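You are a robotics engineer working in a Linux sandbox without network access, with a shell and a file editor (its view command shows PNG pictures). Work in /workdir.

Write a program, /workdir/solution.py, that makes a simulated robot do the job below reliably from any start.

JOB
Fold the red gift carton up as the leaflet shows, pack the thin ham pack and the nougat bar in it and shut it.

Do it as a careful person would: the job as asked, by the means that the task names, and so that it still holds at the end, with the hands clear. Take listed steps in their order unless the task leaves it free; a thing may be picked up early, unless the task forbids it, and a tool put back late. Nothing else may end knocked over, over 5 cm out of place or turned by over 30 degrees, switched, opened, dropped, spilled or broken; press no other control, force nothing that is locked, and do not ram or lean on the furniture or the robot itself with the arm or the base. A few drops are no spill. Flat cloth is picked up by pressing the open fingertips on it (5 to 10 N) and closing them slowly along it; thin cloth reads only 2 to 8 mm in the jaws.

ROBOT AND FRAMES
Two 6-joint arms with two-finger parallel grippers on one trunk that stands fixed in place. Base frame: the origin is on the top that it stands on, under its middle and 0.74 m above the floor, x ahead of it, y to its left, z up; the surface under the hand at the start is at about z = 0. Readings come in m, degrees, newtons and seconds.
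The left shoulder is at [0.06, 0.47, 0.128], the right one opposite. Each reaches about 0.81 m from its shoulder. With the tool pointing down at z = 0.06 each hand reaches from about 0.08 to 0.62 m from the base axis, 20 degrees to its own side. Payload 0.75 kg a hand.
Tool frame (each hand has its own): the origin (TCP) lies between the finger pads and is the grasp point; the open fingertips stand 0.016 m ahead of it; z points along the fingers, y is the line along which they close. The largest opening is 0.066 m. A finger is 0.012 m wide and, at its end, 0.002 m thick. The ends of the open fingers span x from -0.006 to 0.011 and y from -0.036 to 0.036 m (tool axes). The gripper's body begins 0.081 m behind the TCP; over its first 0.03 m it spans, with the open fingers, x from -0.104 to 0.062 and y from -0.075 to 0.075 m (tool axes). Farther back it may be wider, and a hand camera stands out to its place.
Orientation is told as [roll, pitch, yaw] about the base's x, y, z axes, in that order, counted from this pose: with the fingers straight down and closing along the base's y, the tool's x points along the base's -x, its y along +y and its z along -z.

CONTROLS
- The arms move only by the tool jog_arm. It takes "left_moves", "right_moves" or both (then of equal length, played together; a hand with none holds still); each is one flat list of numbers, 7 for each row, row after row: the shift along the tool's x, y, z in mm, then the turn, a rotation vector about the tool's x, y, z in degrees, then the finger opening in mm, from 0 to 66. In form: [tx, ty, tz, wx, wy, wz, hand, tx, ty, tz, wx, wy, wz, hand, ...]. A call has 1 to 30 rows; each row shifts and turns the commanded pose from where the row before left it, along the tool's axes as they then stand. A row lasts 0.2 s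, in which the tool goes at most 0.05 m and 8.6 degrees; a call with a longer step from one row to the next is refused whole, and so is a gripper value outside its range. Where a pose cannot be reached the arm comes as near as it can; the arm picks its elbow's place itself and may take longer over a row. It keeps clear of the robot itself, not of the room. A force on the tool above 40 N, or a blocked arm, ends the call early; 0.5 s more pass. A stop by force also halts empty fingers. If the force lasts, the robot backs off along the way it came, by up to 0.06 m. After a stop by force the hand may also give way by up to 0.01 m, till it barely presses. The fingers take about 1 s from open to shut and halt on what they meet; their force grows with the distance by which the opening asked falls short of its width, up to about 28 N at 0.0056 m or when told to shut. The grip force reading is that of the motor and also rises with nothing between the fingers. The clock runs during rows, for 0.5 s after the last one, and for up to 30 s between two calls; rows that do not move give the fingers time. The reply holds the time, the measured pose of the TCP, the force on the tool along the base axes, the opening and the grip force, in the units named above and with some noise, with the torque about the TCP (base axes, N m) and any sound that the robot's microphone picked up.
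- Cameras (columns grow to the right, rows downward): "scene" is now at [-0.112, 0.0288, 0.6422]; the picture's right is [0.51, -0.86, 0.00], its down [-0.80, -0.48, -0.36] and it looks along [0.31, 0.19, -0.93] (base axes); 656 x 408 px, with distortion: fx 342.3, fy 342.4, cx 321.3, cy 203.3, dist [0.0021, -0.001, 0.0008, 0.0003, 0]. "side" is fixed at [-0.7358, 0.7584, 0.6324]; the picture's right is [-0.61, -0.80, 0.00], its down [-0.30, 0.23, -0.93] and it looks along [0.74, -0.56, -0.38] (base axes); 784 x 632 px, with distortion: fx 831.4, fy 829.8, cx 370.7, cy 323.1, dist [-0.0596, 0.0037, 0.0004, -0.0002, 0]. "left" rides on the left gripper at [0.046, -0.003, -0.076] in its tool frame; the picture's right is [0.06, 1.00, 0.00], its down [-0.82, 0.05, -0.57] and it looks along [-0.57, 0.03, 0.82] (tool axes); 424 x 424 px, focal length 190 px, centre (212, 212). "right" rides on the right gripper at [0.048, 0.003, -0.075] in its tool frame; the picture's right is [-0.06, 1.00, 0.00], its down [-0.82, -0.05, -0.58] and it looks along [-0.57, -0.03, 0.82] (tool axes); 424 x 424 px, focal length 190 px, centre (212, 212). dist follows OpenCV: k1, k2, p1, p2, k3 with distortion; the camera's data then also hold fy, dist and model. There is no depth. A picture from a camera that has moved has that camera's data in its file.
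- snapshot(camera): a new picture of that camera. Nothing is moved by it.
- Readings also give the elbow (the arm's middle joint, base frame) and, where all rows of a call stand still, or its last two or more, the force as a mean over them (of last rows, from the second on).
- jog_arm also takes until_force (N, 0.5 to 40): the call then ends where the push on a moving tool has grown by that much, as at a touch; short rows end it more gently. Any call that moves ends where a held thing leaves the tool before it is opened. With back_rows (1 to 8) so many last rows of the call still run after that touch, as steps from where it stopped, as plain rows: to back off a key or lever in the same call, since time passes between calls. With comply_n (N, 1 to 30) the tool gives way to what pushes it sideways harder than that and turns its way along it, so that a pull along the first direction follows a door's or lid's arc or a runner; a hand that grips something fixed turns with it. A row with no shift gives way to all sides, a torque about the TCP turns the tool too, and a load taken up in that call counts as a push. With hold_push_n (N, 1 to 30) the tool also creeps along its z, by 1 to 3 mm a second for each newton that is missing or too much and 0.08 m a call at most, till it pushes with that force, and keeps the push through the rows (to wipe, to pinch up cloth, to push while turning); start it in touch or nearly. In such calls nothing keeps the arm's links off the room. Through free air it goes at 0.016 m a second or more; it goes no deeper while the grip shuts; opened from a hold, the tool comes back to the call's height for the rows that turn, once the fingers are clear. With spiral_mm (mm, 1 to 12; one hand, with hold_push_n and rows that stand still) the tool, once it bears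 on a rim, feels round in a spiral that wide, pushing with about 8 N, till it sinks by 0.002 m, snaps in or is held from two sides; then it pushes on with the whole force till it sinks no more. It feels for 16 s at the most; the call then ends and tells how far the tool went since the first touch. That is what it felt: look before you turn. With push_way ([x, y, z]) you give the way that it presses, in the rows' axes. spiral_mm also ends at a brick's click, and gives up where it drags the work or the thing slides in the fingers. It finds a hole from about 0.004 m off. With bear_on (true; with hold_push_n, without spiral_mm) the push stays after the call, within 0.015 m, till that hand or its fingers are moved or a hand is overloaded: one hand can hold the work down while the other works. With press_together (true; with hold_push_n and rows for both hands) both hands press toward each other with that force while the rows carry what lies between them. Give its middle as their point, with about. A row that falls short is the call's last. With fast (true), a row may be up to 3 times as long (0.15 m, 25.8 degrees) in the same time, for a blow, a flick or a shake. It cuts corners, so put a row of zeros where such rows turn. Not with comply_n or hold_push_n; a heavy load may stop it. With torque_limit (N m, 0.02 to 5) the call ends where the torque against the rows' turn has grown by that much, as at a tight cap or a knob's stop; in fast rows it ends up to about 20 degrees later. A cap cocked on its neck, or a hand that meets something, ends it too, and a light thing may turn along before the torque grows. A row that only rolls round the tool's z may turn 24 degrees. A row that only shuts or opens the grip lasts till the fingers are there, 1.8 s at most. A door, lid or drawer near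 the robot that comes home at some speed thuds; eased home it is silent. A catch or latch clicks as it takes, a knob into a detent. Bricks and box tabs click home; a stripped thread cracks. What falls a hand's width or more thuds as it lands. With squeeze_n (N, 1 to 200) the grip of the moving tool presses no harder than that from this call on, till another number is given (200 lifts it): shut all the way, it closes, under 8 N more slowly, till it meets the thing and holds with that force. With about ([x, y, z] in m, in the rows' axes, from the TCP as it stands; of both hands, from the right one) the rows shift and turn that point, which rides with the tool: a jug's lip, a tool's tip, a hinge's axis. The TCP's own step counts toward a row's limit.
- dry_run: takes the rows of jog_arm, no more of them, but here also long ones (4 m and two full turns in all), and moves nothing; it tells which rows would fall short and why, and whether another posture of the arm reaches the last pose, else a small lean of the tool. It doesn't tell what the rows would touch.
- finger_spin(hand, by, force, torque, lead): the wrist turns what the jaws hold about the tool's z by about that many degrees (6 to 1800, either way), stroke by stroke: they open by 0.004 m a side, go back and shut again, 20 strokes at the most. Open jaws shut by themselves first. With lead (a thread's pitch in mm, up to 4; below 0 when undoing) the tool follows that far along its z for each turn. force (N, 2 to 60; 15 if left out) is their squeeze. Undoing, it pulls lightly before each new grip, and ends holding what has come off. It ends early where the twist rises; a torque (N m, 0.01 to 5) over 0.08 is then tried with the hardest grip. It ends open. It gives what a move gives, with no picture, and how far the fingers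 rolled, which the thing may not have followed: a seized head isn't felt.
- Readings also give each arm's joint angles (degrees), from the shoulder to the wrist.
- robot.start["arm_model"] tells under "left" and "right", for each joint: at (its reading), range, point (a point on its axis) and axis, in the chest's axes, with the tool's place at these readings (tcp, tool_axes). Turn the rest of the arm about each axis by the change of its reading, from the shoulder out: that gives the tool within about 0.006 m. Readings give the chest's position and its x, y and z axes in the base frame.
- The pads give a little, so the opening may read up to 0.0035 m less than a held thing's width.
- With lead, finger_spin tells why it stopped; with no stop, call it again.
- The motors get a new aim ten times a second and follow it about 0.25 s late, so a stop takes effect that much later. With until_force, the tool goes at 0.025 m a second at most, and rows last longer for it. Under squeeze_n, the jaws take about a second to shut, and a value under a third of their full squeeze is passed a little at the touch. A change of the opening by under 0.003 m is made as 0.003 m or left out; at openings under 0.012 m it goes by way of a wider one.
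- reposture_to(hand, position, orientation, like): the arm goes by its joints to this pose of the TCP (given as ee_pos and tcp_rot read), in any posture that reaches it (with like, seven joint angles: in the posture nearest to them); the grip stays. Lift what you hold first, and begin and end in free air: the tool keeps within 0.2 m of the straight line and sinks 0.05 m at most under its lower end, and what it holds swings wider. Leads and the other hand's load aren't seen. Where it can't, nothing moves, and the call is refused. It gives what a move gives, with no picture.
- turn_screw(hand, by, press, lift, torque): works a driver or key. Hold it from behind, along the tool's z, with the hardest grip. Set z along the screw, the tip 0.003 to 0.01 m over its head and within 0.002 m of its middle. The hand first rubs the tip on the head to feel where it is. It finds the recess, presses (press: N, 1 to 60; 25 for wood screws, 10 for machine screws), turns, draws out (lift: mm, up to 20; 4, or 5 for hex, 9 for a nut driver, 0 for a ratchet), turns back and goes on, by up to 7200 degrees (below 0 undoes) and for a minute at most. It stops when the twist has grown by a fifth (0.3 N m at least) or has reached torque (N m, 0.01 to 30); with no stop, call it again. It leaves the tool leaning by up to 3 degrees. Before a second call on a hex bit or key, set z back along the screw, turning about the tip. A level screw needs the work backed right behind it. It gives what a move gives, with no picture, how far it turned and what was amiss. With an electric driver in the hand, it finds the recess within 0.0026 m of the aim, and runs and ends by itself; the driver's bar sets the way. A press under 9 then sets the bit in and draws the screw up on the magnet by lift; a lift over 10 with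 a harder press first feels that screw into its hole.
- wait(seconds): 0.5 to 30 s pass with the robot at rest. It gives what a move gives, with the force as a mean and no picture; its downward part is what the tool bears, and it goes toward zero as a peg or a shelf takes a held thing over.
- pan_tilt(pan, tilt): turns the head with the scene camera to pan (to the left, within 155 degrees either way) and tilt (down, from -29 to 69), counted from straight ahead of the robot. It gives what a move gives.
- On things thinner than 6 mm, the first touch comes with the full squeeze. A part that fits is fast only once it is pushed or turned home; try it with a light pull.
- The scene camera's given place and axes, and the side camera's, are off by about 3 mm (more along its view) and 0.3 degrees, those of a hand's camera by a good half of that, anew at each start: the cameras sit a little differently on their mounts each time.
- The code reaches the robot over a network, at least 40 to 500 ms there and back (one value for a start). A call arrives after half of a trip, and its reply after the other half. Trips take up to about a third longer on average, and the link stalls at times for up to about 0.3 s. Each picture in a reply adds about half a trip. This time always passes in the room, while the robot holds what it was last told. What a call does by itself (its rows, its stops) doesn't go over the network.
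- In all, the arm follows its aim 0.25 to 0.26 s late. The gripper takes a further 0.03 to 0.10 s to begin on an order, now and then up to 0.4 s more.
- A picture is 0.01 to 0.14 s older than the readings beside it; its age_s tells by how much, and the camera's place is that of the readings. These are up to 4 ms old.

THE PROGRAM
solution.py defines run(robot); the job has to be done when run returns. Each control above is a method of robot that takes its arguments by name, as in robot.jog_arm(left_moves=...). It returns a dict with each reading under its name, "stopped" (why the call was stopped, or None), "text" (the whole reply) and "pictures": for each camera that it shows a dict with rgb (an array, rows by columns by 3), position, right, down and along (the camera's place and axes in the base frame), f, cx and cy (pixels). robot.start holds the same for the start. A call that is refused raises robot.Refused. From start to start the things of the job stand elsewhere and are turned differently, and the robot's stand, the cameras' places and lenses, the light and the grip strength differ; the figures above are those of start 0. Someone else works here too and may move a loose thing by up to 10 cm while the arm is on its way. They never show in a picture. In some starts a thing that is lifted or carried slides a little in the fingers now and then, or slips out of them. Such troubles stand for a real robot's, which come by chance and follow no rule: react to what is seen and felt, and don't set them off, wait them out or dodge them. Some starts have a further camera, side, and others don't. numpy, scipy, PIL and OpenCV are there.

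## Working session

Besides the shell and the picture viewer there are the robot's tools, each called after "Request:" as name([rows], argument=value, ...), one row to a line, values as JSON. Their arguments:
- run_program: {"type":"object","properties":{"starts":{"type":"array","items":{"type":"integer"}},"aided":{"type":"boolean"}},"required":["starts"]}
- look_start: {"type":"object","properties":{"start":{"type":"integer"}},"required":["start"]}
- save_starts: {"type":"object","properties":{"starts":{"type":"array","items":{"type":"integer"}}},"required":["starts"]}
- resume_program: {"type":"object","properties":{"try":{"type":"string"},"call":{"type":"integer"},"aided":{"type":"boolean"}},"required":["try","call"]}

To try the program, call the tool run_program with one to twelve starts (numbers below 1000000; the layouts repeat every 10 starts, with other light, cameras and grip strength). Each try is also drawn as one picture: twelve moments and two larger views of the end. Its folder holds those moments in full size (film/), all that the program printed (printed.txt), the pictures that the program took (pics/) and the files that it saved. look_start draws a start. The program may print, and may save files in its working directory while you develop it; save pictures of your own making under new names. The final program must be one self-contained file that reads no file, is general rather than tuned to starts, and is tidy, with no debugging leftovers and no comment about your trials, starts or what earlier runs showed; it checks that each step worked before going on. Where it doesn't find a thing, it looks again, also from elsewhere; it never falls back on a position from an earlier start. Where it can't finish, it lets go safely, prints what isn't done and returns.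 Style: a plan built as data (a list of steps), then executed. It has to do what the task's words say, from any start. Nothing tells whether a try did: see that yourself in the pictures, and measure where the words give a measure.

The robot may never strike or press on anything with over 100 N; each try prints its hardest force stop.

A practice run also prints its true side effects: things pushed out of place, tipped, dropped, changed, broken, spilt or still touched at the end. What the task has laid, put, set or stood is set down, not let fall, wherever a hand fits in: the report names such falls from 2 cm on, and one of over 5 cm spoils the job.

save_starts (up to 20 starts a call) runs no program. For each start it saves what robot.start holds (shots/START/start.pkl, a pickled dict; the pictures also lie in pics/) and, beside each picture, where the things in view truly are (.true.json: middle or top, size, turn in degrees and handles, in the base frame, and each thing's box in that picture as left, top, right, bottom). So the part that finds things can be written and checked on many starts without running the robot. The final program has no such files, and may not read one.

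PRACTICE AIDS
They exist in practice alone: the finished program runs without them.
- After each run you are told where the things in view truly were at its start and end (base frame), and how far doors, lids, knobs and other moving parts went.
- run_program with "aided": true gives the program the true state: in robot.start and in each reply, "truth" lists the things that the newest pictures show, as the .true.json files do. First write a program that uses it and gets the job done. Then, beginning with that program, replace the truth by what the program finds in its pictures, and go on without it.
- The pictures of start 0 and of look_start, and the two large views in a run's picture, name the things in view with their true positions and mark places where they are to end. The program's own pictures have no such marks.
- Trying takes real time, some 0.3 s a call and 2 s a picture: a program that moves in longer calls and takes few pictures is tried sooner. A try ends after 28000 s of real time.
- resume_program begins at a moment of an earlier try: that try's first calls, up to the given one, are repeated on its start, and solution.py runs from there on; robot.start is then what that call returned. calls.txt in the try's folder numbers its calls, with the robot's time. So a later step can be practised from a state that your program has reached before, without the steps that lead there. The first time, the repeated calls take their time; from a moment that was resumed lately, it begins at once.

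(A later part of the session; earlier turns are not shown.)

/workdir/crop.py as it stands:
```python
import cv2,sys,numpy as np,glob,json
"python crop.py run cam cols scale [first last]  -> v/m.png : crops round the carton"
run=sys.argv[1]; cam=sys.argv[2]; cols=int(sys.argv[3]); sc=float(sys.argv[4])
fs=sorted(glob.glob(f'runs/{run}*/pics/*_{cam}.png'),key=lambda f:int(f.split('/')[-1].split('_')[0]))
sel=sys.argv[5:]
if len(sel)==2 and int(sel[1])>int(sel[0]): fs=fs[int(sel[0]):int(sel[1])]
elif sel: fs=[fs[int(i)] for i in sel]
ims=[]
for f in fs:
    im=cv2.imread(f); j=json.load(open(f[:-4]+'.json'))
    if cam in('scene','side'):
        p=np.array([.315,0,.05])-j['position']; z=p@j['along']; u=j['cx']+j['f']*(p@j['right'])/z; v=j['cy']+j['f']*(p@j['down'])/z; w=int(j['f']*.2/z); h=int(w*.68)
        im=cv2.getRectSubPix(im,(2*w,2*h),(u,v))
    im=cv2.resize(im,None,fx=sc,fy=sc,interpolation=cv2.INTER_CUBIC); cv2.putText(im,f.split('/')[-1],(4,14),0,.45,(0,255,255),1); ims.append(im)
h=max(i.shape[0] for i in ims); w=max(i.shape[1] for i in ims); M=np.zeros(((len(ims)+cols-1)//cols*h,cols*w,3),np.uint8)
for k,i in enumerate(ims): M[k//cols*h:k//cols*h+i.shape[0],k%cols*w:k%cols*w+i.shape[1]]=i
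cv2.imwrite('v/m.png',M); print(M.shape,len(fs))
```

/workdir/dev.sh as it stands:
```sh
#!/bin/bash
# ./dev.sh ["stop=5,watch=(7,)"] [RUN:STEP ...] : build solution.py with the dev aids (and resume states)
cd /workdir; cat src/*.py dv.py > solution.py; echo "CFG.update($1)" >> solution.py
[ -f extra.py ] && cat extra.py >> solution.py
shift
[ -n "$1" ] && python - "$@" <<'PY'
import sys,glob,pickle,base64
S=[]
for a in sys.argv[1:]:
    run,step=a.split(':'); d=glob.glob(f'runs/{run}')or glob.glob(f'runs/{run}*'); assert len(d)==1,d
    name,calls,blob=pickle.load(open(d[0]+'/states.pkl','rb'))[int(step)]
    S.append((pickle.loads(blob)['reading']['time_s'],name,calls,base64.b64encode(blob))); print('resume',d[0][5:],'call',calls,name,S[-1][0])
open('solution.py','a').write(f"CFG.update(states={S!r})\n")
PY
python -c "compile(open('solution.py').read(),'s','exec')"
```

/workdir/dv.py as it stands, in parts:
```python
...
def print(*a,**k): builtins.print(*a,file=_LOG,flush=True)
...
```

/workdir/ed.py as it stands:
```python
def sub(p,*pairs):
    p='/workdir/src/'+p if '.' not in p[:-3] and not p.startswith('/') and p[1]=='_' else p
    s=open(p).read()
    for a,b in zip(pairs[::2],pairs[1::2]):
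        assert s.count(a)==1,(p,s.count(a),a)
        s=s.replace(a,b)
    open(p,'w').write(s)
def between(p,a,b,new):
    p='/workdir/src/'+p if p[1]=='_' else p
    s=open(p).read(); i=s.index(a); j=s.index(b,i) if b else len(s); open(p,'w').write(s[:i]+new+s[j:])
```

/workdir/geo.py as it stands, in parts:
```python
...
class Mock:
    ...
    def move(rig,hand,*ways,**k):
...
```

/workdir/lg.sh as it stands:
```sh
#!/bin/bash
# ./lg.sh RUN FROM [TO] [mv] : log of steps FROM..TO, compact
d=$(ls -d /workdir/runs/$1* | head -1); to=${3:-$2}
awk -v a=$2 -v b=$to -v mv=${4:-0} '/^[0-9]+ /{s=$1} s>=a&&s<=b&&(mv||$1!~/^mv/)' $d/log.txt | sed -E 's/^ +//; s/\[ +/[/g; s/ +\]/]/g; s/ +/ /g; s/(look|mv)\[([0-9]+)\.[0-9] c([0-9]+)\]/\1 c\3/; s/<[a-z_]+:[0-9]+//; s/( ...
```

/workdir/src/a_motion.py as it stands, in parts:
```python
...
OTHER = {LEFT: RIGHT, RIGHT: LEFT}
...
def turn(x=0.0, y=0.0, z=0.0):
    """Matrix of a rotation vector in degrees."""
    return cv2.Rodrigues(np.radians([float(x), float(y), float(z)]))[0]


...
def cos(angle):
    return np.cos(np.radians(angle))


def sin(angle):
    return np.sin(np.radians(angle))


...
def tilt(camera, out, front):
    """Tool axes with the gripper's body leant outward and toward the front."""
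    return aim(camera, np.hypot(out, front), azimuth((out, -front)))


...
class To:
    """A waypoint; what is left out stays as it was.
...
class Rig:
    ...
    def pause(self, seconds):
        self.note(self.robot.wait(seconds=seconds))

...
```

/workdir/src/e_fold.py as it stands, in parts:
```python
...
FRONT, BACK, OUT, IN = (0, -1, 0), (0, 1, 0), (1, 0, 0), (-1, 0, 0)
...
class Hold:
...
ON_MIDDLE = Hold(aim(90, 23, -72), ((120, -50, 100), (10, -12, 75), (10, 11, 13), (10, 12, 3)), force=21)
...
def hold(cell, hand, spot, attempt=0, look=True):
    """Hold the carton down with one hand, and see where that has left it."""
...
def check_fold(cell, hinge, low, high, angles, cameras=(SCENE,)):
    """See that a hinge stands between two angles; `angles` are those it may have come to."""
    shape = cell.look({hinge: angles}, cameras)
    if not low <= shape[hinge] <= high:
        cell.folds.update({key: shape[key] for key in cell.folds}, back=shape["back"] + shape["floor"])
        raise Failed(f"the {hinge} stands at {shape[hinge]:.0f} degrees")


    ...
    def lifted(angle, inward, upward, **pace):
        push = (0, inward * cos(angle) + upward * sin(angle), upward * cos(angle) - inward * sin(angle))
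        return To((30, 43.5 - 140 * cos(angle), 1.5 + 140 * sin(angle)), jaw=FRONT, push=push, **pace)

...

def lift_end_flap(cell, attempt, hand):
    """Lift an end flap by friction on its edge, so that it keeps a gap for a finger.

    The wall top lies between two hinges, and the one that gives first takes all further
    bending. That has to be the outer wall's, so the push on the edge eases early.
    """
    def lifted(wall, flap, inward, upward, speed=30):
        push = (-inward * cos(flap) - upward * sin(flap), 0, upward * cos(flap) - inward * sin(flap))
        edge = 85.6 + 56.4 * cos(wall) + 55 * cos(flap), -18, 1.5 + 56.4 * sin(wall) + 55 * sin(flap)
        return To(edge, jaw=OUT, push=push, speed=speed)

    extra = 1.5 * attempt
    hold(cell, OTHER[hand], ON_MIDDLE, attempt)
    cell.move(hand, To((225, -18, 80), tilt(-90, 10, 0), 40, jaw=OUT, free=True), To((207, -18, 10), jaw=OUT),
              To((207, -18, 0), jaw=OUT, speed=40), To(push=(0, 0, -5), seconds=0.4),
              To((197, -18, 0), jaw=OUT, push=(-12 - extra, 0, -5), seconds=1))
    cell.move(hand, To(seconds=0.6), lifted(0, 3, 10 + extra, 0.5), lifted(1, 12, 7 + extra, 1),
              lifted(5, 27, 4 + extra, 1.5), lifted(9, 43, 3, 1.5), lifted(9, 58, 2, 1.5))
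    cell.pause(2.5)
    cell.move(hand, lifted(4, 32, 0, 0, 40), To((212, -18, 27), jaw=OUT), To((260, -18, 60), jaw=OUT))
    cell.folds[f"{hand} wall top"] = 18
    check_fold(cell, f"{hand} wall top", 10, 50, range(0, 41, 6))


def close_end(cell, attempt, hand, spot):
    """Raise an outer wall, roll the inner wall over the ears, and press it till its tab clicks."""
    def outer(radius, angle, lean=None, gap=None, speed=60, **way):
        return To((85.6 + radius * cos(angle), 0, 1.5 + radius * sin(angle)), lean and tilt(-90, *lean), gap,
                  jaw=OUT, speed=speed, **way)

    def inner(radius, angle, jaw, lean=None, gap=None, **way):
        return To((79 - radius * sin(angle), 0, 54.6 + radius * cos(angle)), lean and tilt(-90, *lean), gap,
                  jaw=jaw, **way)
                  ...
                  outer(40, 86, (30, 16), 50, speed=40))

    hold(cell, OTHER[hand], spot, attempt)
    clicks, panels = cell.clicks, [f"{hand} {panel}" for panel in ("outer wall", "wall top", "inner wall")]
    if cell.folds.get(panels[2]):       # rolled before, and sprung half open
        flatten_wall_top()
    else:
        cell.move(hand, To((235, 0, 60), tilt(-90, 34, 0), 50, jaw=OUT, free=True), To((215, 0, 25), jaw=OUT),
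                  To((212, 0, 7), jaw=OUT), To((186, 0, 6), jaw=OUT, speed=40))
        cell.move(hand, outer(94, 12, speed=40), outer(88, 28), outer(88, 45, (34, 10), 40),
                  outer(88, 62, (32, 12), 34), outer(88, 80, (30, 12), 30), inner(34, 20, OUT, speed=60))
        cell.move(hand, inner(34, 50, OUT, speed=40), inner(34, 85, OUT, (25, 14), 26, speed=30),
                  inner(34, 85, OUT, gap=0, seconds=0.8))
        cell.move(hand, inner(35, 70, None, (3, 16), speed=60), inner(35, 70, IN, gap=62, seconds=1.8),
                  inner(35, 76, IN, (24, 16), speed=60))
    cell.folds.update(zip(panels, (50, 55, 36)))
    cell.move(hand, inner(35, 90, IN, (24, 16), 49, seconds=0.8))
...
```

```bash
cd /workdir && for d in runs/070_start*; do echo $d; grep -A1 "lift_end_flap:1287" $d/log.txt | grep "1287" | sed 's/|H.*F[0-9]*//' | awk '{$1="";$2="";$3="";print}' | head -8; grep "to lift" $d/log.txt | cut -c1-60; done 2>/dev/null | head -110
```

```text
runs/070_start32
   r to[177. -18. 3.] e[-1.2 -0. 0.4] F[12. -4. 7.] w40.2
   r to[177. -18. 3.] e[-1.8 -1.7 0.6] F[15. -5. 6.] w41.6
   l to[177. -18. 3.] e[-2. 0.4 -0. ] F[15. -3. 11.] w41.4
Attempt 1 to lift the right end flap failed: the right wall 
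runs/070_start42
   r to[177. -18. 3.] e[-1. 0. 0.5] F[16. -4. 10.] w41.1
   l to[177. -18. 3.] e[-1.7 0. 1.1] F[13. -5. 13.] w41.6
runs/070_start43
   r to[177. -18. 3.] e[-1.2 -0.2 1.1] F[11. -4. 10.] w39.9
   r to[177. -18. 3.] e[-2. -0.6 1. ] F[13. -4. 12.] w41.1
   l to[177. -18. 3.] e[-1.8 -0.8 1. ] F[15. -4. 10.] w41.8
Attempt 1 to lift the right end flap failed: the right wall 
runs/070_start44
   r to[177. -18. 3.] e[-1.1 -1.6 0.5] F[15. -5. 11.] w42.2
   r to[177. -18. 3.] e[-1.5 -0.6 0.2] F[15. -4. 9.] w42.2
   r to[177. -18. 3.] e[-3.1 -0.6 0.4] F[13. -3. 7.] w42.8
   l to[177. -18. 3.] e[-2. 1.1 1.7] F[13. -4. 12.] w42.6
Attempt 1 to lift the right end flap failed: the right wall 
Attempt 2 to lift the right end flap failed: the right wall 
runs/070_start45
   r to[177. -18. 3.] e[-1. -2.5 0.2] F[13. -5. 7.] w41.4
   r to[177. -18. 3.] e[-2.4 -6. 0.2] F[14. -9. 6.] w42.6
   l to[177. -18. 3.] e[-1.4 -0.6 1.2] F[15. -3. 9.] w42.2
Attempt 1 to lift the right end flap failed: the right wall 
runs/070_start49
   r to[177. -18. 3.] e[-1.6 -3.7 -0.2] F[12. -5. 4.] w40.3
   r to[177. -18. 3.] e[-1.9 -4.6 -0.1] F[15. -7. 7.] w41.5
   r to[177. -18. 3.] e[-1.8 -3. -0. ] F[13. -4. 1.] w40.6
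   r to[177. -18. 3.] e[-2.6 -2.9 0.5] F[17. -6. 5.] w41.8
   r to[177. -18. 3.] e[-2.8 -2.7 0.7] F[17. -3. 3.] w41.8
Attempt 1 to lift the right end flap failed: the right wall 
Attempt 2 to lift the right end flap failed: the right wall 
Attempt 3 to lift the right end flap failed: the right wall 
Attempt 4 to lift the right end flap failed: the right wall 
Attempt 5 to lift the right end flap failed: the right wall 
runs/070_start50
   r to[177. -18. 3.] e[-1.7 -2.2 0.6] F[10. -3. 3.] w40.9
   r to[177. -18. 3.] e[-1.5 -3.6 0.5] F[13. -5. 7.] w40.1
   r to[177. -18. 3.] e[-2.1 -4.2 0.7] F[11. -2. 4.] w41.2
   r to[177. -18. 3.] e[-2.9 -4.6 0.8] F[15. -6. 6.] w42.4
   r to[177. -18. 3.] e[-2.1 -4.3 0.4] F[16. -5. 6.] w40.7
Attempt 1 to lift the right end flap failed: the right wall 
Attempt 2 to lift the right end flap failed: the right wall 
Attempt 3 to lift the right end flap failed: the right wall 
Attempt 4 to lift the right end flap failed: the right wall 
Attempt 5 to lift the right end flap failed: the right wall 
runs/070_start51
   r to[177. -18. 3.] e[-1.8 -1.9 0.8] F[13. -3. 5.] w40.6
   r to[177. -18. 3.] e[-3.8 -3.6 0.9] F[12. -4. 5.] w41.5
   l to[177. -18. 3.] e[-1.4 -1.1 0.5] F[11. -3. 6.] w40.3
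Attempt 1 to lift the right end flap failed: the right wall 
runs/070_start55
   r to[177. -18. 3.] e[-0.8 1.6 -0.1] F[14. -5. 12.] w40.3
   r to[177. -18. 3.] e[-1.4 1.8 0. ] F[15. -5. 12.] w41.6 moved[1.1 1.9 0. ]
   l to[177. -18. 3.] e[-0.7 -0.9 1.4] F[14. -4. 10.] w40.3
Attempt 1 to lift the right end flap failed: the right wall 
runs/070_start56
   r to[177. -18. 3.] e[-1.2 -0.5 -0.2] F[13. -5. 8.] w40.6
   r to[177. -18. 3.] e[-2.3 -1.8 -0.1] F[15. -6. 8.] w41.6
   r to[177. -18. 3.] e[-1.6 0.1 -0. ] F[17. -5. 6.] w40.9 moved[1.1 1.9 0. ]
   r to[177. -18. 3.] e[-2.9 -0.4 -0.1] F[18. -7. 8.] w41.9
   l to[177. -18. 3.] e[1.4 0.5 1.1] F[16. -5. 15.] w40.9
Attempt 1 to lift the right end flap failed: the right wall 
Attempt 2 to lift the right end flap failed: the right wall 
Attempt 3 to lift the right end flap failed: the right wall 
runs/070_start57
   r to[177. -18. 3.] e[-1.9 -1.2 0.8] F[12. -4. 8.] w40.8
   r to[177. -18. 3.] e[-2.6 -0.5 0.9] F[13. -4. 10.] w42.0
   l to[177. -18. 3.] e[-0.6 -2. 1.7] F[16. -5. 10.] w40.8
Attempt 1 to lift the right end flap failed: the right wall 
runs/070_start69
   r to[177. -18. 3.] e[-1.6 -4.8 0.7] F[12. -6. 5.] w40.1
   r to[177. -18. 3.] e[-1.8 -4.9 0.6] F[12. -4. 2.] w41.2
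   r to[177. -18. 3.] e[-1.6 -4.2 1.2] F[15. -4. 4.] w40.5
   r to[177. -18. 3.] e[-2.3 -5.2 1.1] F[16. -5. 3.] w41.8
   r to[177. -18. 3.] e[-1.8 -5. 0.6] F[15. -4. 4.] w40.7
Attempt 1 to lift the right end flap failed: the right wall 
Attempt 2 to lift the right end flap failed: the right wall 
Attempt 3 to lift the right end flap failed: the right wall 
Attempt 4 to lift the right end flap failed: the right wall 
Attempt 5 to lift the right end flap failed: the right wall 
```

```bash
cd /workdir && rm -f extra.py && cp -r src keep/src_070 && cat ed.py && python - <<'EOF'
from ed import *
between('e_fold.py','def lift_end_flap','def close_end','''def lift_end_flap(cell, attempt, hand):
    """Lift an end flap's edge by friction, lean the finger in under it, and crease the outer wall's hinge.

    The flap then keeps a gap for a finger.
    """
    def under(x, z, lean=34, inward=0, upward=0, speed=30):
        return To((x, -18, z), tilt(-90, lean, 0), jaw=OUT, push=(-inward, 0, upward), speed=speed)

    extra = 1.5 * attempt
    hold(cell, OTHER[hand], ON_MIDDLE, attempt)
    cell.move(hand, To((225, -18, 80), tilt(-90, 10, 0), 40, jaw=OUT, free=True), To((207, -18, 10), jaw=OUT),
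              To((207, -18, 0), jaw=OUT, speed=40), To(push=(0, 0, -5), seconds=0.4),
              To((197, -18, 0), jaw=OUT, push=(-12 - extra, 0, -5), seconds=1))
    cell.move(hand, To(seconds=0.6), under(197, 4, 10, 11 + extra), under(196, 12, 13, 10 + extra),
              under(194, 14, 34, 6 + extra, 1), under(184, 21, 34, 2, 1), under(174, 35), under(164, 47))
    cell.pause(3)
    cell.move(hand, under(180, 28, speed=60), under(215, 35, speed=90), To((260, -18, 60), jaw=OUT))
    cell.folds[f"{hand} outer wall"] = 16
    check_fold(cell, f"{hand} outer wall", 8, 40, range(0, 31, 5))


''')
sub('e_fold.py','''To((212, 0, 7), jaw=OUT), To((186, 0, 6), jaw=OUT, speed=40))''','''To((212, 0, 10), jaw=OUT), To((186, 0, 9), jaw=OUT, speed=40))''')
EOF
python geo.py -q from=11 to=12 | tail -5; ./dev.sh "steps=2,watch=(11,12),cams=('side',),split=2,attempts=1" 070_start50:11
```

```text
def sub(p,*pairs):
    p='/workdir/src/'+p if '.' not in p[:-3] and not p.startswith('/') and p[1]=='_' else p
    s=open(p).read()
    for a,b in zip(pairs[::2],pairs[1::2]):
        assert s.count(a)==1,(p,s.count(a),a)
        s=s.replace(a,b)
    open(p,'w').write(s)
def between(p,a,b,new):
    p='/workdir/src/'+p if p[1]=='_' else p
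    s=open(p).read(); i=s.index(a); j=s.index(b,i) if b else len(s); open(p,'w').write(s[:i]+new+s[j:])
([], 104, 36, array([99.2, 35.3, 32.5, 79. , 17.9, 47. ]))
resume 070_start50 call 194 lift the right end flap 514.6
```

Request:
resume_program(try="070_start50", call=194, aided=true)

```text
start 50: the program ran to its end; ended at 554 s after 27 calls; force stops 0; side effects: none; picture: runs/072_start50/film.png
truly, at the start (base frame, m): red gift carton middle [0.316, 0.006, 0.002], turned -80.0 degrees; thin ham pack middle [0.217, 0.285, 0.009], turned -9.0 degrees; red gift carton inside top [0.32, 0.006, 0.003], turned -80.0 degrees; nougat bar middle [0.104, -0.055, 0.008], turned 67.0 degrees; red gift carton right outer wall middle [0.336, -0.105, 0.002], turned to -0.0 degrees (shut 90.0, open 0.0); red gift carton right back ear middle [0.401, -0.082, 0.002], turned to 0.0 degrees (shut 90.0, open 0.0); red gift carton right wall top middle [0.341, -0.135, 0.002], turned to -0.0 degrees (shut 90.0, open 0.0); red gift carton back wall middle [0.385, 0.018, 0.002], turned to -0.0 degrees (shut 90.0, open 0.0); red gift carton right front ear middle [0.267, -0.106, 0.002], turned to -0.0 degrees (shut 90.0, open 0.0); red gift carton right inner wall middle [0.346, -0.163, 0.002], turned to -0.0 degrees (shut 90.0, open 0.0); red gift carton front wall middle [0.247, -0.007, 0.002], turned to 0.0 degrees (shut 90.0, open 0.0); red gift carton right lid wing middle [0.469, -0.062, 0.002], turned to 0.0 degrees (shut 90.0, open 0.0); red gift carton lid middle [0.452, 0.03, 0.002], turned to -0.0 degrees (shut 90.0, open 0.0); red gift carton left inner wall middle [0.286, 0.174, 0.002], turned to -0.0 degrees (shut 90.0, open 0.0);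 red gift carton left wall top middle [0.291, 0.146, 0.002], turned to -0.0 degrees (shut 90.0, open 0.0); red gift carton left back ear middle [0.365, 0.117, 0.002], turned to 0.0 degrees (shut 90.0, open 0.0)
truly, at the end (base frame, m): red gift carton middle [0.304, 0.007, 0.002], turned -88.0 degrees; thin ham pack middle [0.095, 0.26, 0.009], turned -91.0 degrees; red gift carton inside top [0.308, 0.007, 0.003], turned -88.0 degrees; nougat bar middle [0.091, -0.256, 0.008], turned 90.0 degrees; barrel lid middle [0.31, -0.455, 0.014], turned -90.0 degrees; round nozzle middle [0.215, -0.488, 0.029], turned -90.0 degrees; red gift carton left inner wall middle [0.299, 0.178, 0.002], turned to 0.0 degrees (shut 90.0, open 0.0); red gift carton right inner wall middle [0.309, -0.161, 0.014], turned to 27.9 degrees (shut 90.0, open 0.0); red gift carton left lid wing middle [0.353, 0.101, 0.096], turned to -0.0 degrees (shut 90.0, open 0.0); red gift carton left wall top middle [0.3, 0.149, 0.002], turned to 0.1 degrees (shut 90.0, open 0.0); sealing ring middle [0.31, -0.54, 0.005], turned -90.0 degrees; red gift carton right lid wing middle [0.358, -0.085, 0.096], turned to -0.0 degrees (shut 90.0, open 0.0); star nozzle middle [0.215, -0.553, 0.029], turned -90.0 degrees; red gift carton right wall top middle [0.308, -0.136, 0.002], turned to 0.5 degrees (shut 90.0, open 0.0); red gift carton left back ear middle [0.349, 0.109, 0.026], turned to -1.0 degrees (shut 90.0, open 0.0); red gift carton left front ear middle [0.252, 0.106, 0.026], turned to -6.5 degrees (shut 90.0, open 0.0)
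truly, parts that move: red gift carton right outer wall turns from 90 (shut) to 0 (open) degrees: -0 at the start, -0.1 to 2.9 on the way, 0 at the end; red gift carton right back ear turns from 90 (shut) to 0 (open) degrees: 0 at the start, 0 to 90.8 on the way, 90.8 at the end; red gift carton right wall top turns from 90 (shut) to 0 (open) degrees: -0 at the start, -0.1 to 12.6 on the way, 0.5 at the end; red gift carton back wall turns from 90 (shut) to 0 (open) degrees: -0 at the start, -0 to 81.1 on the way, 81 at the end; red gift carton right front ear turns from 90 (shut) to 0 (open) degrees: -0 at the start, -0 to 87.7 on the way, 87.6 at the end; red gift carton right inner wall turns from 90 (shut) to 0 (open) degrees: -0 at the start, -0 to 53.2 on the way, 27.9 at the end; red gift carton front wall turns from 90 (shut) to 0 (open) degrees: 0 at the start, 0 to 81.7 on the way, 81.7 at the end; red gift carton right lid wing turns from 90 (shut) to 0 (open) degrees: 0 at the start, 0 to 0 on the way, -0 at the end
NOT DONE lift the right end flap
```

```bash
cd /workdir && W=170 ./lg.sh 072_start50 11 12 1 | sed 's/|H.*F[0-9]*//' | grep -v "hold\|release\|rest\|withdraw\|park"; python crop.py 072_start50 side 4 0.8
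```

```text
11 lift the right end flap [514.6 c194 cpu0]
c198 lift_end_flap:1284 r to[187 -18 13] e[1.7 0.1 0.7] F[-1 0 2] w39.3 
c200 lift_end_flap:1284 r to[187 -18 3] e[1.8 -0.1 0.1] F[1 0 13] w39.3 
c202 lift_end_flap:1284 r to[177 -18 3] e[-1.4 -2.5 0.2] F[10 -4 4] w40.3 
c204 lift_end_flap:1287 r to[177 -18 7] e[-1.6 -2.1 -0.3] F[8 -1 -3] w40.5 Ro=2 
c206 lift_end_flap:1287 r to[177 -18 25] e[0.5 -2.2 0.2] F[3 2 0] w39.9 Rt=4 Ri=4 
c208 lift_end_flap:1287 r to[157 -18 46] e[10.1 0.4 -1.7] F[13 -5 5] w40.3 Ro=-0 Rt=13 Ri=26 
c210 lift_end_flap:1287 r to[147 -18 58] e[3.4 0.3 1.2] F[4 -2 0] w39.5 Ri=52 
c213 lift_end_flap:1290 r to[198 -18 46] e[1.8 0.4 -0.9] F[-2 2 -2] w39.3 Rt=0 Ri=28 
c215 lift_end_flap:1290 r to[243 -18 71] e[1.5 2.2 0.1] F[-1 3 0] w39.3 
look c216 check_fold:1166 err[-2.1 -1.9 0.2] n215/0.88 ~B:81 ~lid:9 ~Ro:1 
Attempt 1 to lift the right end flap failed: the right outer wall stands at 1 degrees.
NOT DONE from lift the right end flap
(513, 1012, 3) 9
```

View /workdir/v/m.png

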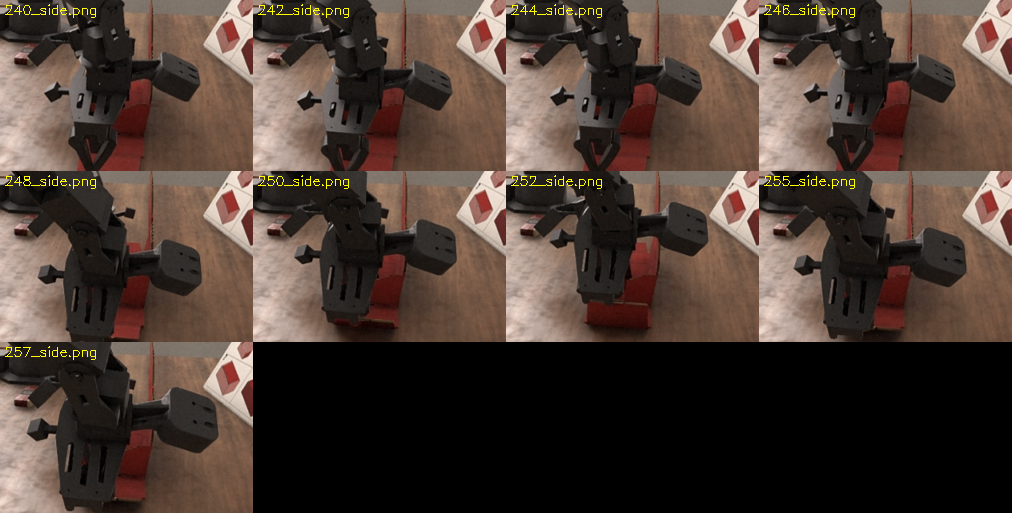

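```bash
cd /workdir && cp keep/src_070/e_fold.py src/e_fold.py && python - <<'EOF'
from ed import *
sub('e_fold.py','''        push = (-inward * cos(flap) - upward * sin(flap), 0, upward * cos(flap) - inward * sin(flap))
''','''        push = turn(y=-flap) @ (-inward - extra * (inward > 0), 0, upward)
''','''    cell.move(hand, To(seconds=0.6), lifted(0, 3, 10 + extra, 0.5), lifted(1, 12, 7 + extra, 1),
              lifted(5, 27, 4 + extra, 1.5), lifted(9, 43, 3, 1.5), lifted(9, 58, 2, 1.5))
''','''    cell.move(hand, To(seconds=0.6), lifted(0, 3, 10, 0.5), lifted(0, 12, 8.5, 1), lifted(3, 27, 6, 1.5),
              lifted(4, 43, 5, 1.5), lifted(4, 58, 4, 1.5))
''','''    extra = 1.5 * attempt
    hold(cell, OTHER[hand], ON_MIDDLE, attempt)
    cell.move(hand, To((225''','''    extra = 1.3 * attempt
    hold(cell, OTHER[hand], ON_MIDDLE, attempt)
    cell.move(hand, To((225''')
EOF
python -c "
import cv2,numpy as np
print(cv2.Rodrigues(np.radians([0,-30.,0]))[0]@[-5,0,1], (-5*np.cos(.5236)-np.sin(.5236), np.cos(.5236)-5*np.sin(.5236)))"
./dev.sh "steps=1,watch=(11,12),cams=('scene',),split=1,attempts=4" 070_start50:11
```

```text
[-4.83012702  0.         -1.6339746 ] (np.float64(-4.830125018277298), np.float64(-1.6339805102300753))
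resume 070_start50 call 194 lift the right end flap 514.6
```

Request:
resume_program(try="070_start50", call=194, aided=true)

```text
start 50: the program ran to its end; ended at 540 s after 31 calls; force stops 0; side effects: gift is still touched; picture: runs/073_start50/film.png
truly, at the start (base frame, m): red gift carton middle [0.316, 0.006, 0.002], turned -80.0 degrees; thin ham pack middle [0.217, 0.285, 0.009], turned -9.0 degrees; red gift carton inside top [0.32, 0.006, 0.003], turned -80.0 degrees; nougat bar middle [0.104, -0.055, 0.008], turned 67.0 degrees; red gift carton right outer wall middle [0.336, -0.105, 0.002], turned to -0.0 degrees (shut 90.0, open 0.0); red gift carton right back ear middle [0.401, -0.082, 0.002], turned to 0.0 degrees (shut 90.0, open 0.0); red gift carton right wall top middle [0.341, -0.135, 0.002], turned to -0.0 degrees (shut 90.0, open 0.0); red gift carton back wall middle [0.385, 0.018, 0.002], turned to -0.0 degrees (shut 90.0, open 0.0); red gift carton right front ear middle [0.267, -0.106, 0.002], turned to -0.0 degrees (shut 90.0, open 0.0); red gift carton right inner wall middle [0.346, -0.163, 0.002], turned to -0.0 degrees (shut 90.0, open 0.0); red gift carton front wall middle [0.247, -0.007, 0.002], turned to 0.0 degrees (shut 90.0, open 0.0); red gift carton right lid wing middle [0.469, -0.062, 0.002], turned to 0.0 degrees (shut 90.0, open 0.0); red gift carton lid middle [0.452, 0.03, 0.002], turned to -0.0 degrees (shut 90.0, open 0.0); red gift carton left inner wall middle [0.286, 0.174, 0.002], turned to -0.0 degrees (shut 90.0, open 0.0); red gift carton left wall top middle [0.291, 0.146, 0.002], turned to -0.0 degrees (shut 90.0, open 0.0); red gift carton left back ear middle [0.365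, 0.117, 0.002], turned to 0.0 degrees (shut 90.0, open 0.0)
truly, at the end (base frame, m): red gift carton middle [0.304, 0.006, 0.002], turned -89.0 degrees; thin ham pack middle [0.095, 0.26, 0.009], turned -91.0 degrees; red gift carton inside top [0.308, 0.006, 0.003], turned -89.0 degrees; nougat bar middle [0.091, -0.256, 0.008], turned 90.0 degrees; red gift carton back wall middle [0.351, 0.007, 0.028], turned to 81.1 degrees (shut 90.0, open 0.0); red gift carton front wall middle [0.257, 0.005, 0.027], turned to 81.7 degrees (shut 90.0, open 0.0); red gift carton lid middle [0.355, 0.007, 0.096], turned to 9.5 degrees (shut 90.0, open 0.0); red gift carton right back ear middle [0.334, -0.076, 0.029], turned to 90.8 degrees (shut 90.0, open 0.0); red gift carton left back ear middle [0.35, 0.108, 0.026], turned to -1.0 degrees (shut 90.0, open 0.0); red gift carton left outer wall middle [0.302, 0.118, 0.002], turned to 0.1 degrees (shut 90.0, open 0.0); red gift carton right front ear middle [0.277, -0.078, 0.029], turned to 87.6 degrees (shut 90.0, open 0.0); red gift carton left front ear middle [0.253, 0.106, 0.026], turned to -6.5 degrees (shut 90.0, open 0.0); red gift carton right inner wall middle [0.307, -0.164, 0.011], turned to 0.0 degrees (shut 90.0, open 0.0); red gift carton left lid wing middle [0.353, 0.1, 0.096], turned to -0.0 degrees (shut 90.0, open 0.0); red gift carton right outer wall middle [0.306, -0.107, 0.002], turned to 0.4 degrees (shut 90.0, open 0.0); red gift carton right wall top middle [0.307, -0.136, 0.003], turned to 16.2 degrees (shut 90.0, open 0.0)
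truly, parts that move: red gift carton right outer wall turns from 90 (shut) to 0 (open) degrees: -0 at the start, -0 to 6.7 on the way, 0.4 at the end; red gift carton right back ear turns from 90 (shut) to 0 (open) degrees: 0 at the start, 0 to 90.8 on the way, 90.8 at the end; red gift carton right wall top turns from 90 (shut) to 0 (open) degrees: -0 at the start, -0.1 to 36.9 on the way, 16.2 at the end; red gift carton back wall turns from 90 (shut) to 0 (open) degrees: -0 at the start, -0 to 81.1 on the way, 81.1 at the end; red gift carton right front ear turns from 90 (shut) to 0 (open) degrees: -0 at the start, -0 to 87.7 on the way, 87.6 at the end; red gift carton right inner wall turns from 90 (shut) to 0 (open) degrees: -0 at the start, -0 to 14.8 on the way, 0 at the end; red gift carton front wall turns from 90 (shut) to 0 (open) degrees: 0 at the start, 0 to 81.7 on the way, 81.7 at the end; red gift carton right lid wing turns from 90 (shut) to 0 (open) degrees: 0 at the start, 0 to 0 on the way, -0 at the end
```

```bash
cd /workdir && W=170 ./lg.sh 073_start50 11 12 1 | sed 's/|H.*F[0-9]*//' | grep -v "hold\|release\|rest\|withdraw\|park"; W=170 ./lg.sh 070_start43 20 23 1 | sed 's/|H.*F[0-9]*//' | grep -v "release\|rest\|withdraw\|park" | head -120
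```

```text
11 lift the right end flap [514.6 c194 cpu0]
c197 lift_end_flap:1287 r to[205 -18 83] e[1.8 0.8 -0.4] F[3 -2 -1] w39.3 
c199 lift_end_flap:1287 r to[187 -18 13] e[1.7 -0.1 0.7] F[-1 0 2] w39.3 
c201 lift_end_flap:1287 r to[187 -18 3] e[1.6 0 0.4] F[0 1 2] w39.3 
c203 lift_end_flap:1287 r to[187 -18 3] e[1.5 -0 0.1] F[0 1 13] w39.5 
c205 lift_end_flap:1287 r to[177 -18 3] e[-1.5 -2.7 0.2] F[11 -2 4] w40.5 
c207 lift_end_flap:1290 r to[177 -18 3] e[-1.6 -2.7 0.2] F[11 -3 4] w40.5 
c209 lift_end_flap:1290 r to[177 -18 8] e[-1.5 -2.8 0.3] F[8 -1 -3] w40.3 Ro=2 
c211 lift_end_flap:1290 r to[176 -18 16] e[-1.2 -2.6 -0.3] F[6 0 -2] w40.1 Rt=4 Ri=4 
c213 lift_end_flap:1290 r to[171 -18 33] e[0.1 -2.5 -0.3] F[4 -1 -2] w39.9 Ro=6 Rt=9 Ri=9 
c215 lift_end_flap:1290 r to[162 -18 46] e[2.7 -2.4 -2.4] F[4 -1 -2] w39.9 Rt=16 Ri=15 
c217 lift_end_flap:1290 r to[151 -18 56] e[1.9 -2.1 -1.7] F[5 -4 0] w39.7 Ro=4 Rt=36 
c220 lift_end_flap:1293 r to[169 -18 38] e[0.8 -0.7 -0] F[-3 2 -0] w39.3 Ro=0 Rt=16 Ri=0 
c222 lift_end_flap:1293 r to[192 -18 30] e[1.2 -0 0.6] F[-3 2 -1] w39.3 
c224 lift_end_flap:1293 r to[240 -18 63] e[0.5 -0.1 0.1] F[-3 2 -2] w39.3 
look c225 check_fold:1166 err[-1.3 -2.4 0.8] n235/0.96 ~B:82 ~lid:8 ~Rt:16 
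STOP
20 fold the tuck flap [918.6 c327 cpu25]
c329 hold:1144 l to[120 -50 100] e[-1.8 1.1 0.8] F[-4 2 0] w0.0 
look c330 hold:1146 err[0.5 -3.7 -0.6] n167/0.95 ~B:87 ~lid:-9 
c331 hold:1152 l to[10 12 3] e[-1.3 0.7 2.8] F[1 -1 6] w0.0 
c332 hold:1156 l to[10 12 3] e[-1.6 0.8 2.3] F[-0 -0 25] w0.0 
look c333 hold:1159 err[0.6 -2.9 -0.6] n143/0.93 ~B:88 ~lid:-9 
c335 bend_lid:1388 r to[25 62 151] e[0.4 -0.8 -6.6] F[2 -1 3] w1.8 tuck=3 
c336 bend_lid:1392 r to[25 122 82] e[0.8 1.4 11.8] F[5 -4 20] w1.9 B=84 lid=-61 tuck=83 
c338 bend_lid:1394 r to[150 20 190] e[3.9 0.6 -6.1] F[-2 2 0] w39.9 B=89 lid=-33 
look c340 check_fold:1166 err[0.5 -3.4 -0.5] n144/0.90 ~B:89 ~lid:-31 
look c341 check_fold:1166 err[0.6 -3.4 -0.5] n149/0.93 ~B:90 ~lid:-36 ~tuck:52 
21 pack the ham [953.5 c341 cpu26]
look c345 pack:1454 err[-0 -3.5 -0.7] n172/0.86 ~B:88 ~lid:-33 
find[c346] locate:911 ham pack r520 0.81 at[197.8 503.6 -160] err[5.7 -2.5 2]
c347 pick:953 l to[198 504 100] e[0.3 0.6 2] F[2 -0 0] w66.0 
find[c348] look_down_at:940 ham pack r60 0.74 at[197.8 503.6 -160] err[5.7 -2.5 2]
find[c348] look_down_at:941 ham pack r8 0.77 at[197.5 501.4 -162] err[6.7 -0.5 0]
c349 grasp_for:929 l to[197 501 100] e[-0.2 -0.5 1.6] F[1 1 1] w66.0 
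dry left hand would fall short: row 1 (row 1: the arm would meet the robot's body; short by 0.025 m and 0.0 degrees; no clear posture reaches the last pose from here; it 
c352 pick:956 l to[197 501 28] e[-1.6 -1.7 1] F[1 0 1] w66.0 
find[c353] look_down_at:940 ham pack r60 0.73 at[197.5 501.4 -160] err[6.7 -0.5 2]
find[c353] look_down_at:941 ham pack r8 0.74 at[197.5 501.4 -162] err[6.7 -0.5 0]
c354 pick:959 l to[197 501 8] e[-0.3 -1 0.9] F[1 -0 1] w66.0 
c355 pick:960 l to[197 501 8] e[-2.5 -1.6 -0.4] F[1 -1 2] w37.8 
c356 pick:962 l to[197 501 40] e[-0.2 -1.2 0.1] F[-1 -1 -4] w37.9 
look c357 pack:1464 err[-0.1 -3.5 -0.8] n171/0.87 ~B:88 ~lid:-32 
c359 pack:1465 l to[0 -3 85] e[-0.6 3.8 -4.3] F[-2 0 0] w37.8 
find[c360] offset_of:1430 ham pack r(60, 10) 0.61 at[315.5 -5.7 90.2] err[5.3 4.5 0.2]
c361 lay_down:1447 l to[1 2 13] e[0.9 1.4 -1.6] F[6 -1 4] w37.9 
c362 let_go_of:973 l to[1 2 13] e[1.3 1.2 -1.3] F[-1 0 1] w43.3 F=87 B=87 Li=98
c363 lay_down:1449 l to[0 -3 95] e[-2.2 0.4 -3.1] F[-8 3 1] w44.9 F=89 B=89 tuck=45 Rt=94 moved[15.1 -13.1 -2]
find[c364] offset_of:1430 ham pack r(60, 24) 0.83 at[306.5 -16.2 90.2] err[4.9 5.4 -0.8]
c365 leave:1440 l to[150 -90 110] e[-3.1 -1 -1.2] F[-4 1 1] w44.9 
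Attempt 1 to pack the ham failed: the ham pack isn't seen in the middle of the carton.
look c373 pack:1454 err[0.4 -2.8 0.2] n167/0.84 ~B:89 ~lid:-33 
c375 pack:1457 l to[0 -3 85] e[-1.6 -0 -2.7] F[6 -3 -1] w44.9 
find[c376] offset_of:1430 ham pack r(60, 24) 0.82 at[307.6 -15.9 92.2] err[5.2 4.3 1.2]
find[c377] offset_of:1430 ham pack r(60, 24) 0.82 at[307.6 -15.9 92.2] err[5.2 4.3 1.2]
c378 leave:1440 l to[150 -90 110] e[-1.2 1.1 0.7] F[-4 1 -1] w44.9 
22 pack the nougat [1037.0 c379 cpu29]
look c382 pack:1454 err[0.4 -2.9 0.1] n165/0.83 ~B:89 ~lid:-33 
find[c383] locate:911 nougat bar r520 0.89 at[92 -256 90] err[-1 4 0]
c384 pick:953 r to[92 -256 100] e[1.8 -1.4 -4.2] F[1 2 2] w63.9 
find[c385] look_down_at:940 nougat bar r60 0.88 at[92 -256 90] err[-1 4 0]
find[c385] look_down_at:941 nougat bar r8 0.91 at[91 -255 90] err[-0 5 0]
c386 grasp_for:929 r to[91 -255 100] e[2.2 -1.5 -4.7] F[0 -2 -0] w63.9 
c388 pick:956 r to[91 -255 28] e[1.9 -0.8 -3.2] F[-0 -0 2] w63.9 
find[c389] look_down_at:940 nougat bar r60 0.85 at[91 -255 90] err[-0 5 0]
find[c389] look_down_at:941 nougat bar r8 0.87 at[91 -255 90] err[-0 5 0]
c390 pick:959 r to[91 -255 8] e[0.2 -0.5 -2.7] F[0 0 2] w63.9 
c391 pick:960 r to[91 -255 8] e[-0.2 -2.2 -4.2] F[2 2 3] w32.9 
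c392 pick:962 r to[91 -255 40] e[0.2 -0.4 -3.3] F[-1 -1 -3] w32.9 
look c393 pack:1464 err[0.4 -3 0.2] n165/0.84 ~B:88 ~lid:-33 
c394 pack:1465 r to[0 -3 85] e[1.4 0.6 -6.6] F[5 -2 -1] w32.9 
find[c395] offset_of:1430 nougat bar r(60, 10) 0.76 at[300 -19.1 92.2] err[1 5 0.2]
c396 lay_down:1447 r to[1 2 30] e[1.6 1.4 -5.3] F[-1 1 3] w32.9 
c397 let_go_of:973 r to[1 2 30] e[2.8 1.4 -7.1] F[-0 -0 1] w39.9 
c398 lay_down:1449 r to[0 -3 95] e[0.7 -0.3 -2.6] F[0 0 -2] w39.9 
find[c399] offset_of:1430 nougat bar r(60, 24) 0.95 at[306 -20.4 92.2] err[1.8 4.9 0.2]
c400 leave:1440 r to[150 -90 110] e[1.4 0.7 -2.5] F[-3 1 -1] w39.9 
23 shut the lid [1075.2 c401 cpu33]
c403 hold:1144 l to[135 -30 95] e[-1.5 -0.7 -0.9] F[2 -2 1] w24.0 
look c404 hold:1146 err[0.5 -3 0.1] n171/0.86 ~B:88 ~lid:-34 
c405 hold:1152 l to[82 -15 51] e[-2.9 -1.7 0.2] F[5 -3 4] w12.4 moved[6 0.8 1]
c406 hold:1156 l to[81 -15 51] e[-3.1 -1.4 -2.3] F[5 -2 20] w14.3 Lt=94 Li=86
look c407 hold:1159 err[0.2 -3.3 0.3] n173/0.89 ~B:89 ~lid:-32 
c408 shut_lid:1497 r to[20 112 102] e[1.3 -0.5 -7.9] F[3 -4 0] w0.0 
c409 shut_lid:1498 r to[20 -2 95] e[0.2 2.9 -6.1] F[3 -2 2] w0.0 B=92 lid=51 
c410 shut_lid:1501 r to[20 -19 113] e[2 5.3 -5.6] F[-4 8 0] w50.1 lid=49 
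c411 shut_lid:1502 r to[20 -23 99] e[-0.9 -3.1 -5.3] F[-3 2 2] w44.1 lid=55 tuck=52 
c412 shut_lid:1503 r to[20 -14 91] e[1.2 -6 -9.1] F[-2 -4 3] w30.0 lid=66 tuck=82 moved[-1.6 8.1 5] 
c413 shut_lid:1504 r to[20 -23 70] e[1.6 -1.5 -6.1] F[3 -6 8] w29.5 F=92 lid=80 tuck=76 
c414 shut_lid:1505 r to[20 -36 82] e[1.4 1.1 -6] F[2 -2 1] w47.5 lid=77 tuck=47 moved[0.3 2 2] 
c417 shut_lid:1507 r to[20 -40 63] e[1.4 4.4 1.6] F[5 -1 18] w46.8 lid=86 tuck=31
c419 shut_lid:1510 r to[150 -30 130] e[0.3 1.4 -4.5] F[-2 4 -0] w47.5 lid=52 tuck=37 moved[3.6 -2.7 -1]
look c424 check_fold:1166 err[-1.9 -3.7 0.5] n382/0.86 ~B:92 ~lid:50 
Attempt 1 to shut the lid failed: the lid stands at 50 degrees.
c432 hold:1144 l to[135 -30 95] e[-0.9 -1.1 -1.4] F[2 -1 1] w24.0 
look c433 hold:1146 err[-1.1 -3.3 0.5] n131/0.92 ~B:92 ~lid:50 
c434 hold:1152 l to[81 -15 51] e[-1.5 -0.6 -0.4] F[4 -2 2] w12.2 moved[4.1 0.4 1]
c435 hold:1156 l to[81 -15 51] e[-1.9 -0.8 -2.3] F[2 1 16] w14.3 
look c436 hold:1159 err[-0 -3.2 -0.3] n134/0.88 ~B:92 ~lid:50 
c437 shut_lid:1497 r to[20 112 102] e[0.9 -1.2 -10.7] F[2 -4 1] w0.0 
c438 shut_lid:1498 r to[20 -2 95] e[-0.7 -1.3 -6.8] F[3 -6 0] w0.0 lid=56 
c439 shut_lid:1501 r to[20 -19 113] e[0.9 0.5 -6.6] F[-4 6 -0] w49.9 
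c440 shut_lid:1502 r to[20 -23 99] e[-0.1 -4.2 -6.2] F[-4 3 1] w43.9 lid=58 tuck=42 
c441 shut_lid:1503 r to[20 -14 91] e[5.6 1.2 -9.7] F[-4 2 2] w29.4 lid=76 tuck=47 moved[0.3 2 1] 
c442 shut_lid:1504 r to[20 -23 70] e[5.4 7.1 0.1] F[4 -3 13] w28.8 lid=87 tuck=31 
c443 shut_lid:1505 r to[20 -36 82] e[0.9 -0.3 -5.7] F[3 -2 1] w48.1 lid=74 tuck=41 moved[0.8 -6.3 -4] 
c446 shut_lid:1507 r to[20 -40 63] e[0.7 2.8 1.5] F[2 -1 19] w47.3 lid=86 tuck=34
c448 shut_lid:1510 r to[150 -30 130] e[1.8 1.8 -5.7] F[-2 4 -1] w48.1 lid=52 tuck=40 moved[3 -0.4 1]
look c453 check_fold:1166 err[-1.7 -4.3 -0.2] n344/0.79 ~B:91 ~lid:53 
Attempt 2 to shut the lid failed: the lid stands at 53 degrees.
c461 hold:1144 l to[135 -30 95] e[-2 0.5 -1.3] F[3 -1 -0] w24.0 
look c462 hold:1146 err[-1 -3.5 0.1] n143/0.89 ~B:92 ~lid:49 
c463 hold:1152 l to[82 -15 51] e[-1.2 -0.9 -0.6] F[4 -0 2] w12.2 moved[3.1 0.6 0]
c464 hold:1156 l to[81 -15 51] e[-1.7 -0.4 -2.2] F[8 -2 21] w14.3 Lbe=91
look c465 hold:1159 err[-0.4 -3.3 0.2] n130/0.85 ~B:92 ~lid:50 
c466 shut_lid:1497 r to[20 112 102] e[0.9 -1.5 -7.5] F[1 -2 1] w0.0 
c467 shut_lid:1498 r to[20 -2 95] e[0.2 -1 -6.6] F[3 -4 -1] w0.0 lid=56 
c468 shut_lid:1501 r to[20 -19 113] e[2.3 -0.7 -6.8] F[-3 5 0] w50.1 moved[2 -0.3 0] 
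c469 shut_lid:1502 r to[20 -23 99] e[-1.2 -4.1 -6.7] F[-4 3 -0] w44.1 lid=59 tuck=43 
c470 shut_lid:1503 r to[20 -14 91] e[5.2 2.1 -8.8] F[-3 2 -0] w28.6 lid=75 tuck=47 
c471 shut_lid:1504 r to[20 -23 70] e[5.2 7.4 -0] F[5 -3 11] w28.1 lid=87 tuck=34 
c472 shut_lid:1505 r to[20 -36 82] e[1.1 1.5 -6.5] F[3 -2 1] w47.9 lid=76 tuck=42 
c475 shut_lid:1507 r to[20 -40 63] e[1.8 3.7 1.6] F[3 0 18] w46.8 lid=86 tuck=34
c477 shut_lid:1510 r to[150 -30 130] e[3.1 -0.9 -4.8] F[-2 1 0] w47.7 lid=52 tuck=37 moved[2 -0.3 1]
look c482 check_fold:1166 err[-1.4 -4 -0.5] n352/0.76 ~B:92 ~lid:52 
Attempt 3 to shut the lid failed: the lid stands at 52 degrees.
c490 hold:1144 l to[135 -30 95] e[-1.1 -1.2 -1.8] F[3 -1 1] w23.7 
look c491 hold:1146 err[-0.2 -3.3 -0.5] n135/0.84 ~B:92 ~lid:50 
c492 hold:1152 l to[82 -15 51] e[-0.1 -0.1 -0.5] F[4 -1 3] w11.8 moved[3.1 0.5 0]
c493 hold:1156 l to[82 -15 51] e[-0.6 -0 -2] F[9 -3 20] w13.8 Lbe=91
look c494 hold:1159 err[-0.5 -3.6 -0.3] n131/0.85 ~B:92 ~lid:50 
c495 shut_lid:1497 r to[20 112 102] e[0.4 -1.1 -7.3] F[0 0 1] w0.0 
c496 shut_lid:1498 r to[20 -2 95] e[0.9 -0.8 -6.6] F[3 -4 -0] w0.0 lid=56 moved[2 -0.3 0] 
c497 shut_lid:1501 r to[20 -19 113] e[2 -0.5 -5.9] F[-3 5 -0] w50.4 
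c498 shut_lid:1502 r to[20 -23 99] e[0.5 -4 -6.1] F[-4 3 0] w44.4 lid=59 tuck=41 
c499 shut_lid:1503 r to[20 -14 91] e[5.1 2.7 -8.6] F[-3 3 0] w27.9 lid=75 tuck=47 
c500 shut_lid:1504 r to[20 -23 70] e[5.2 6.8 -0.4] F[3 -2 12] w27.3 lid=87 tuck=34 
```

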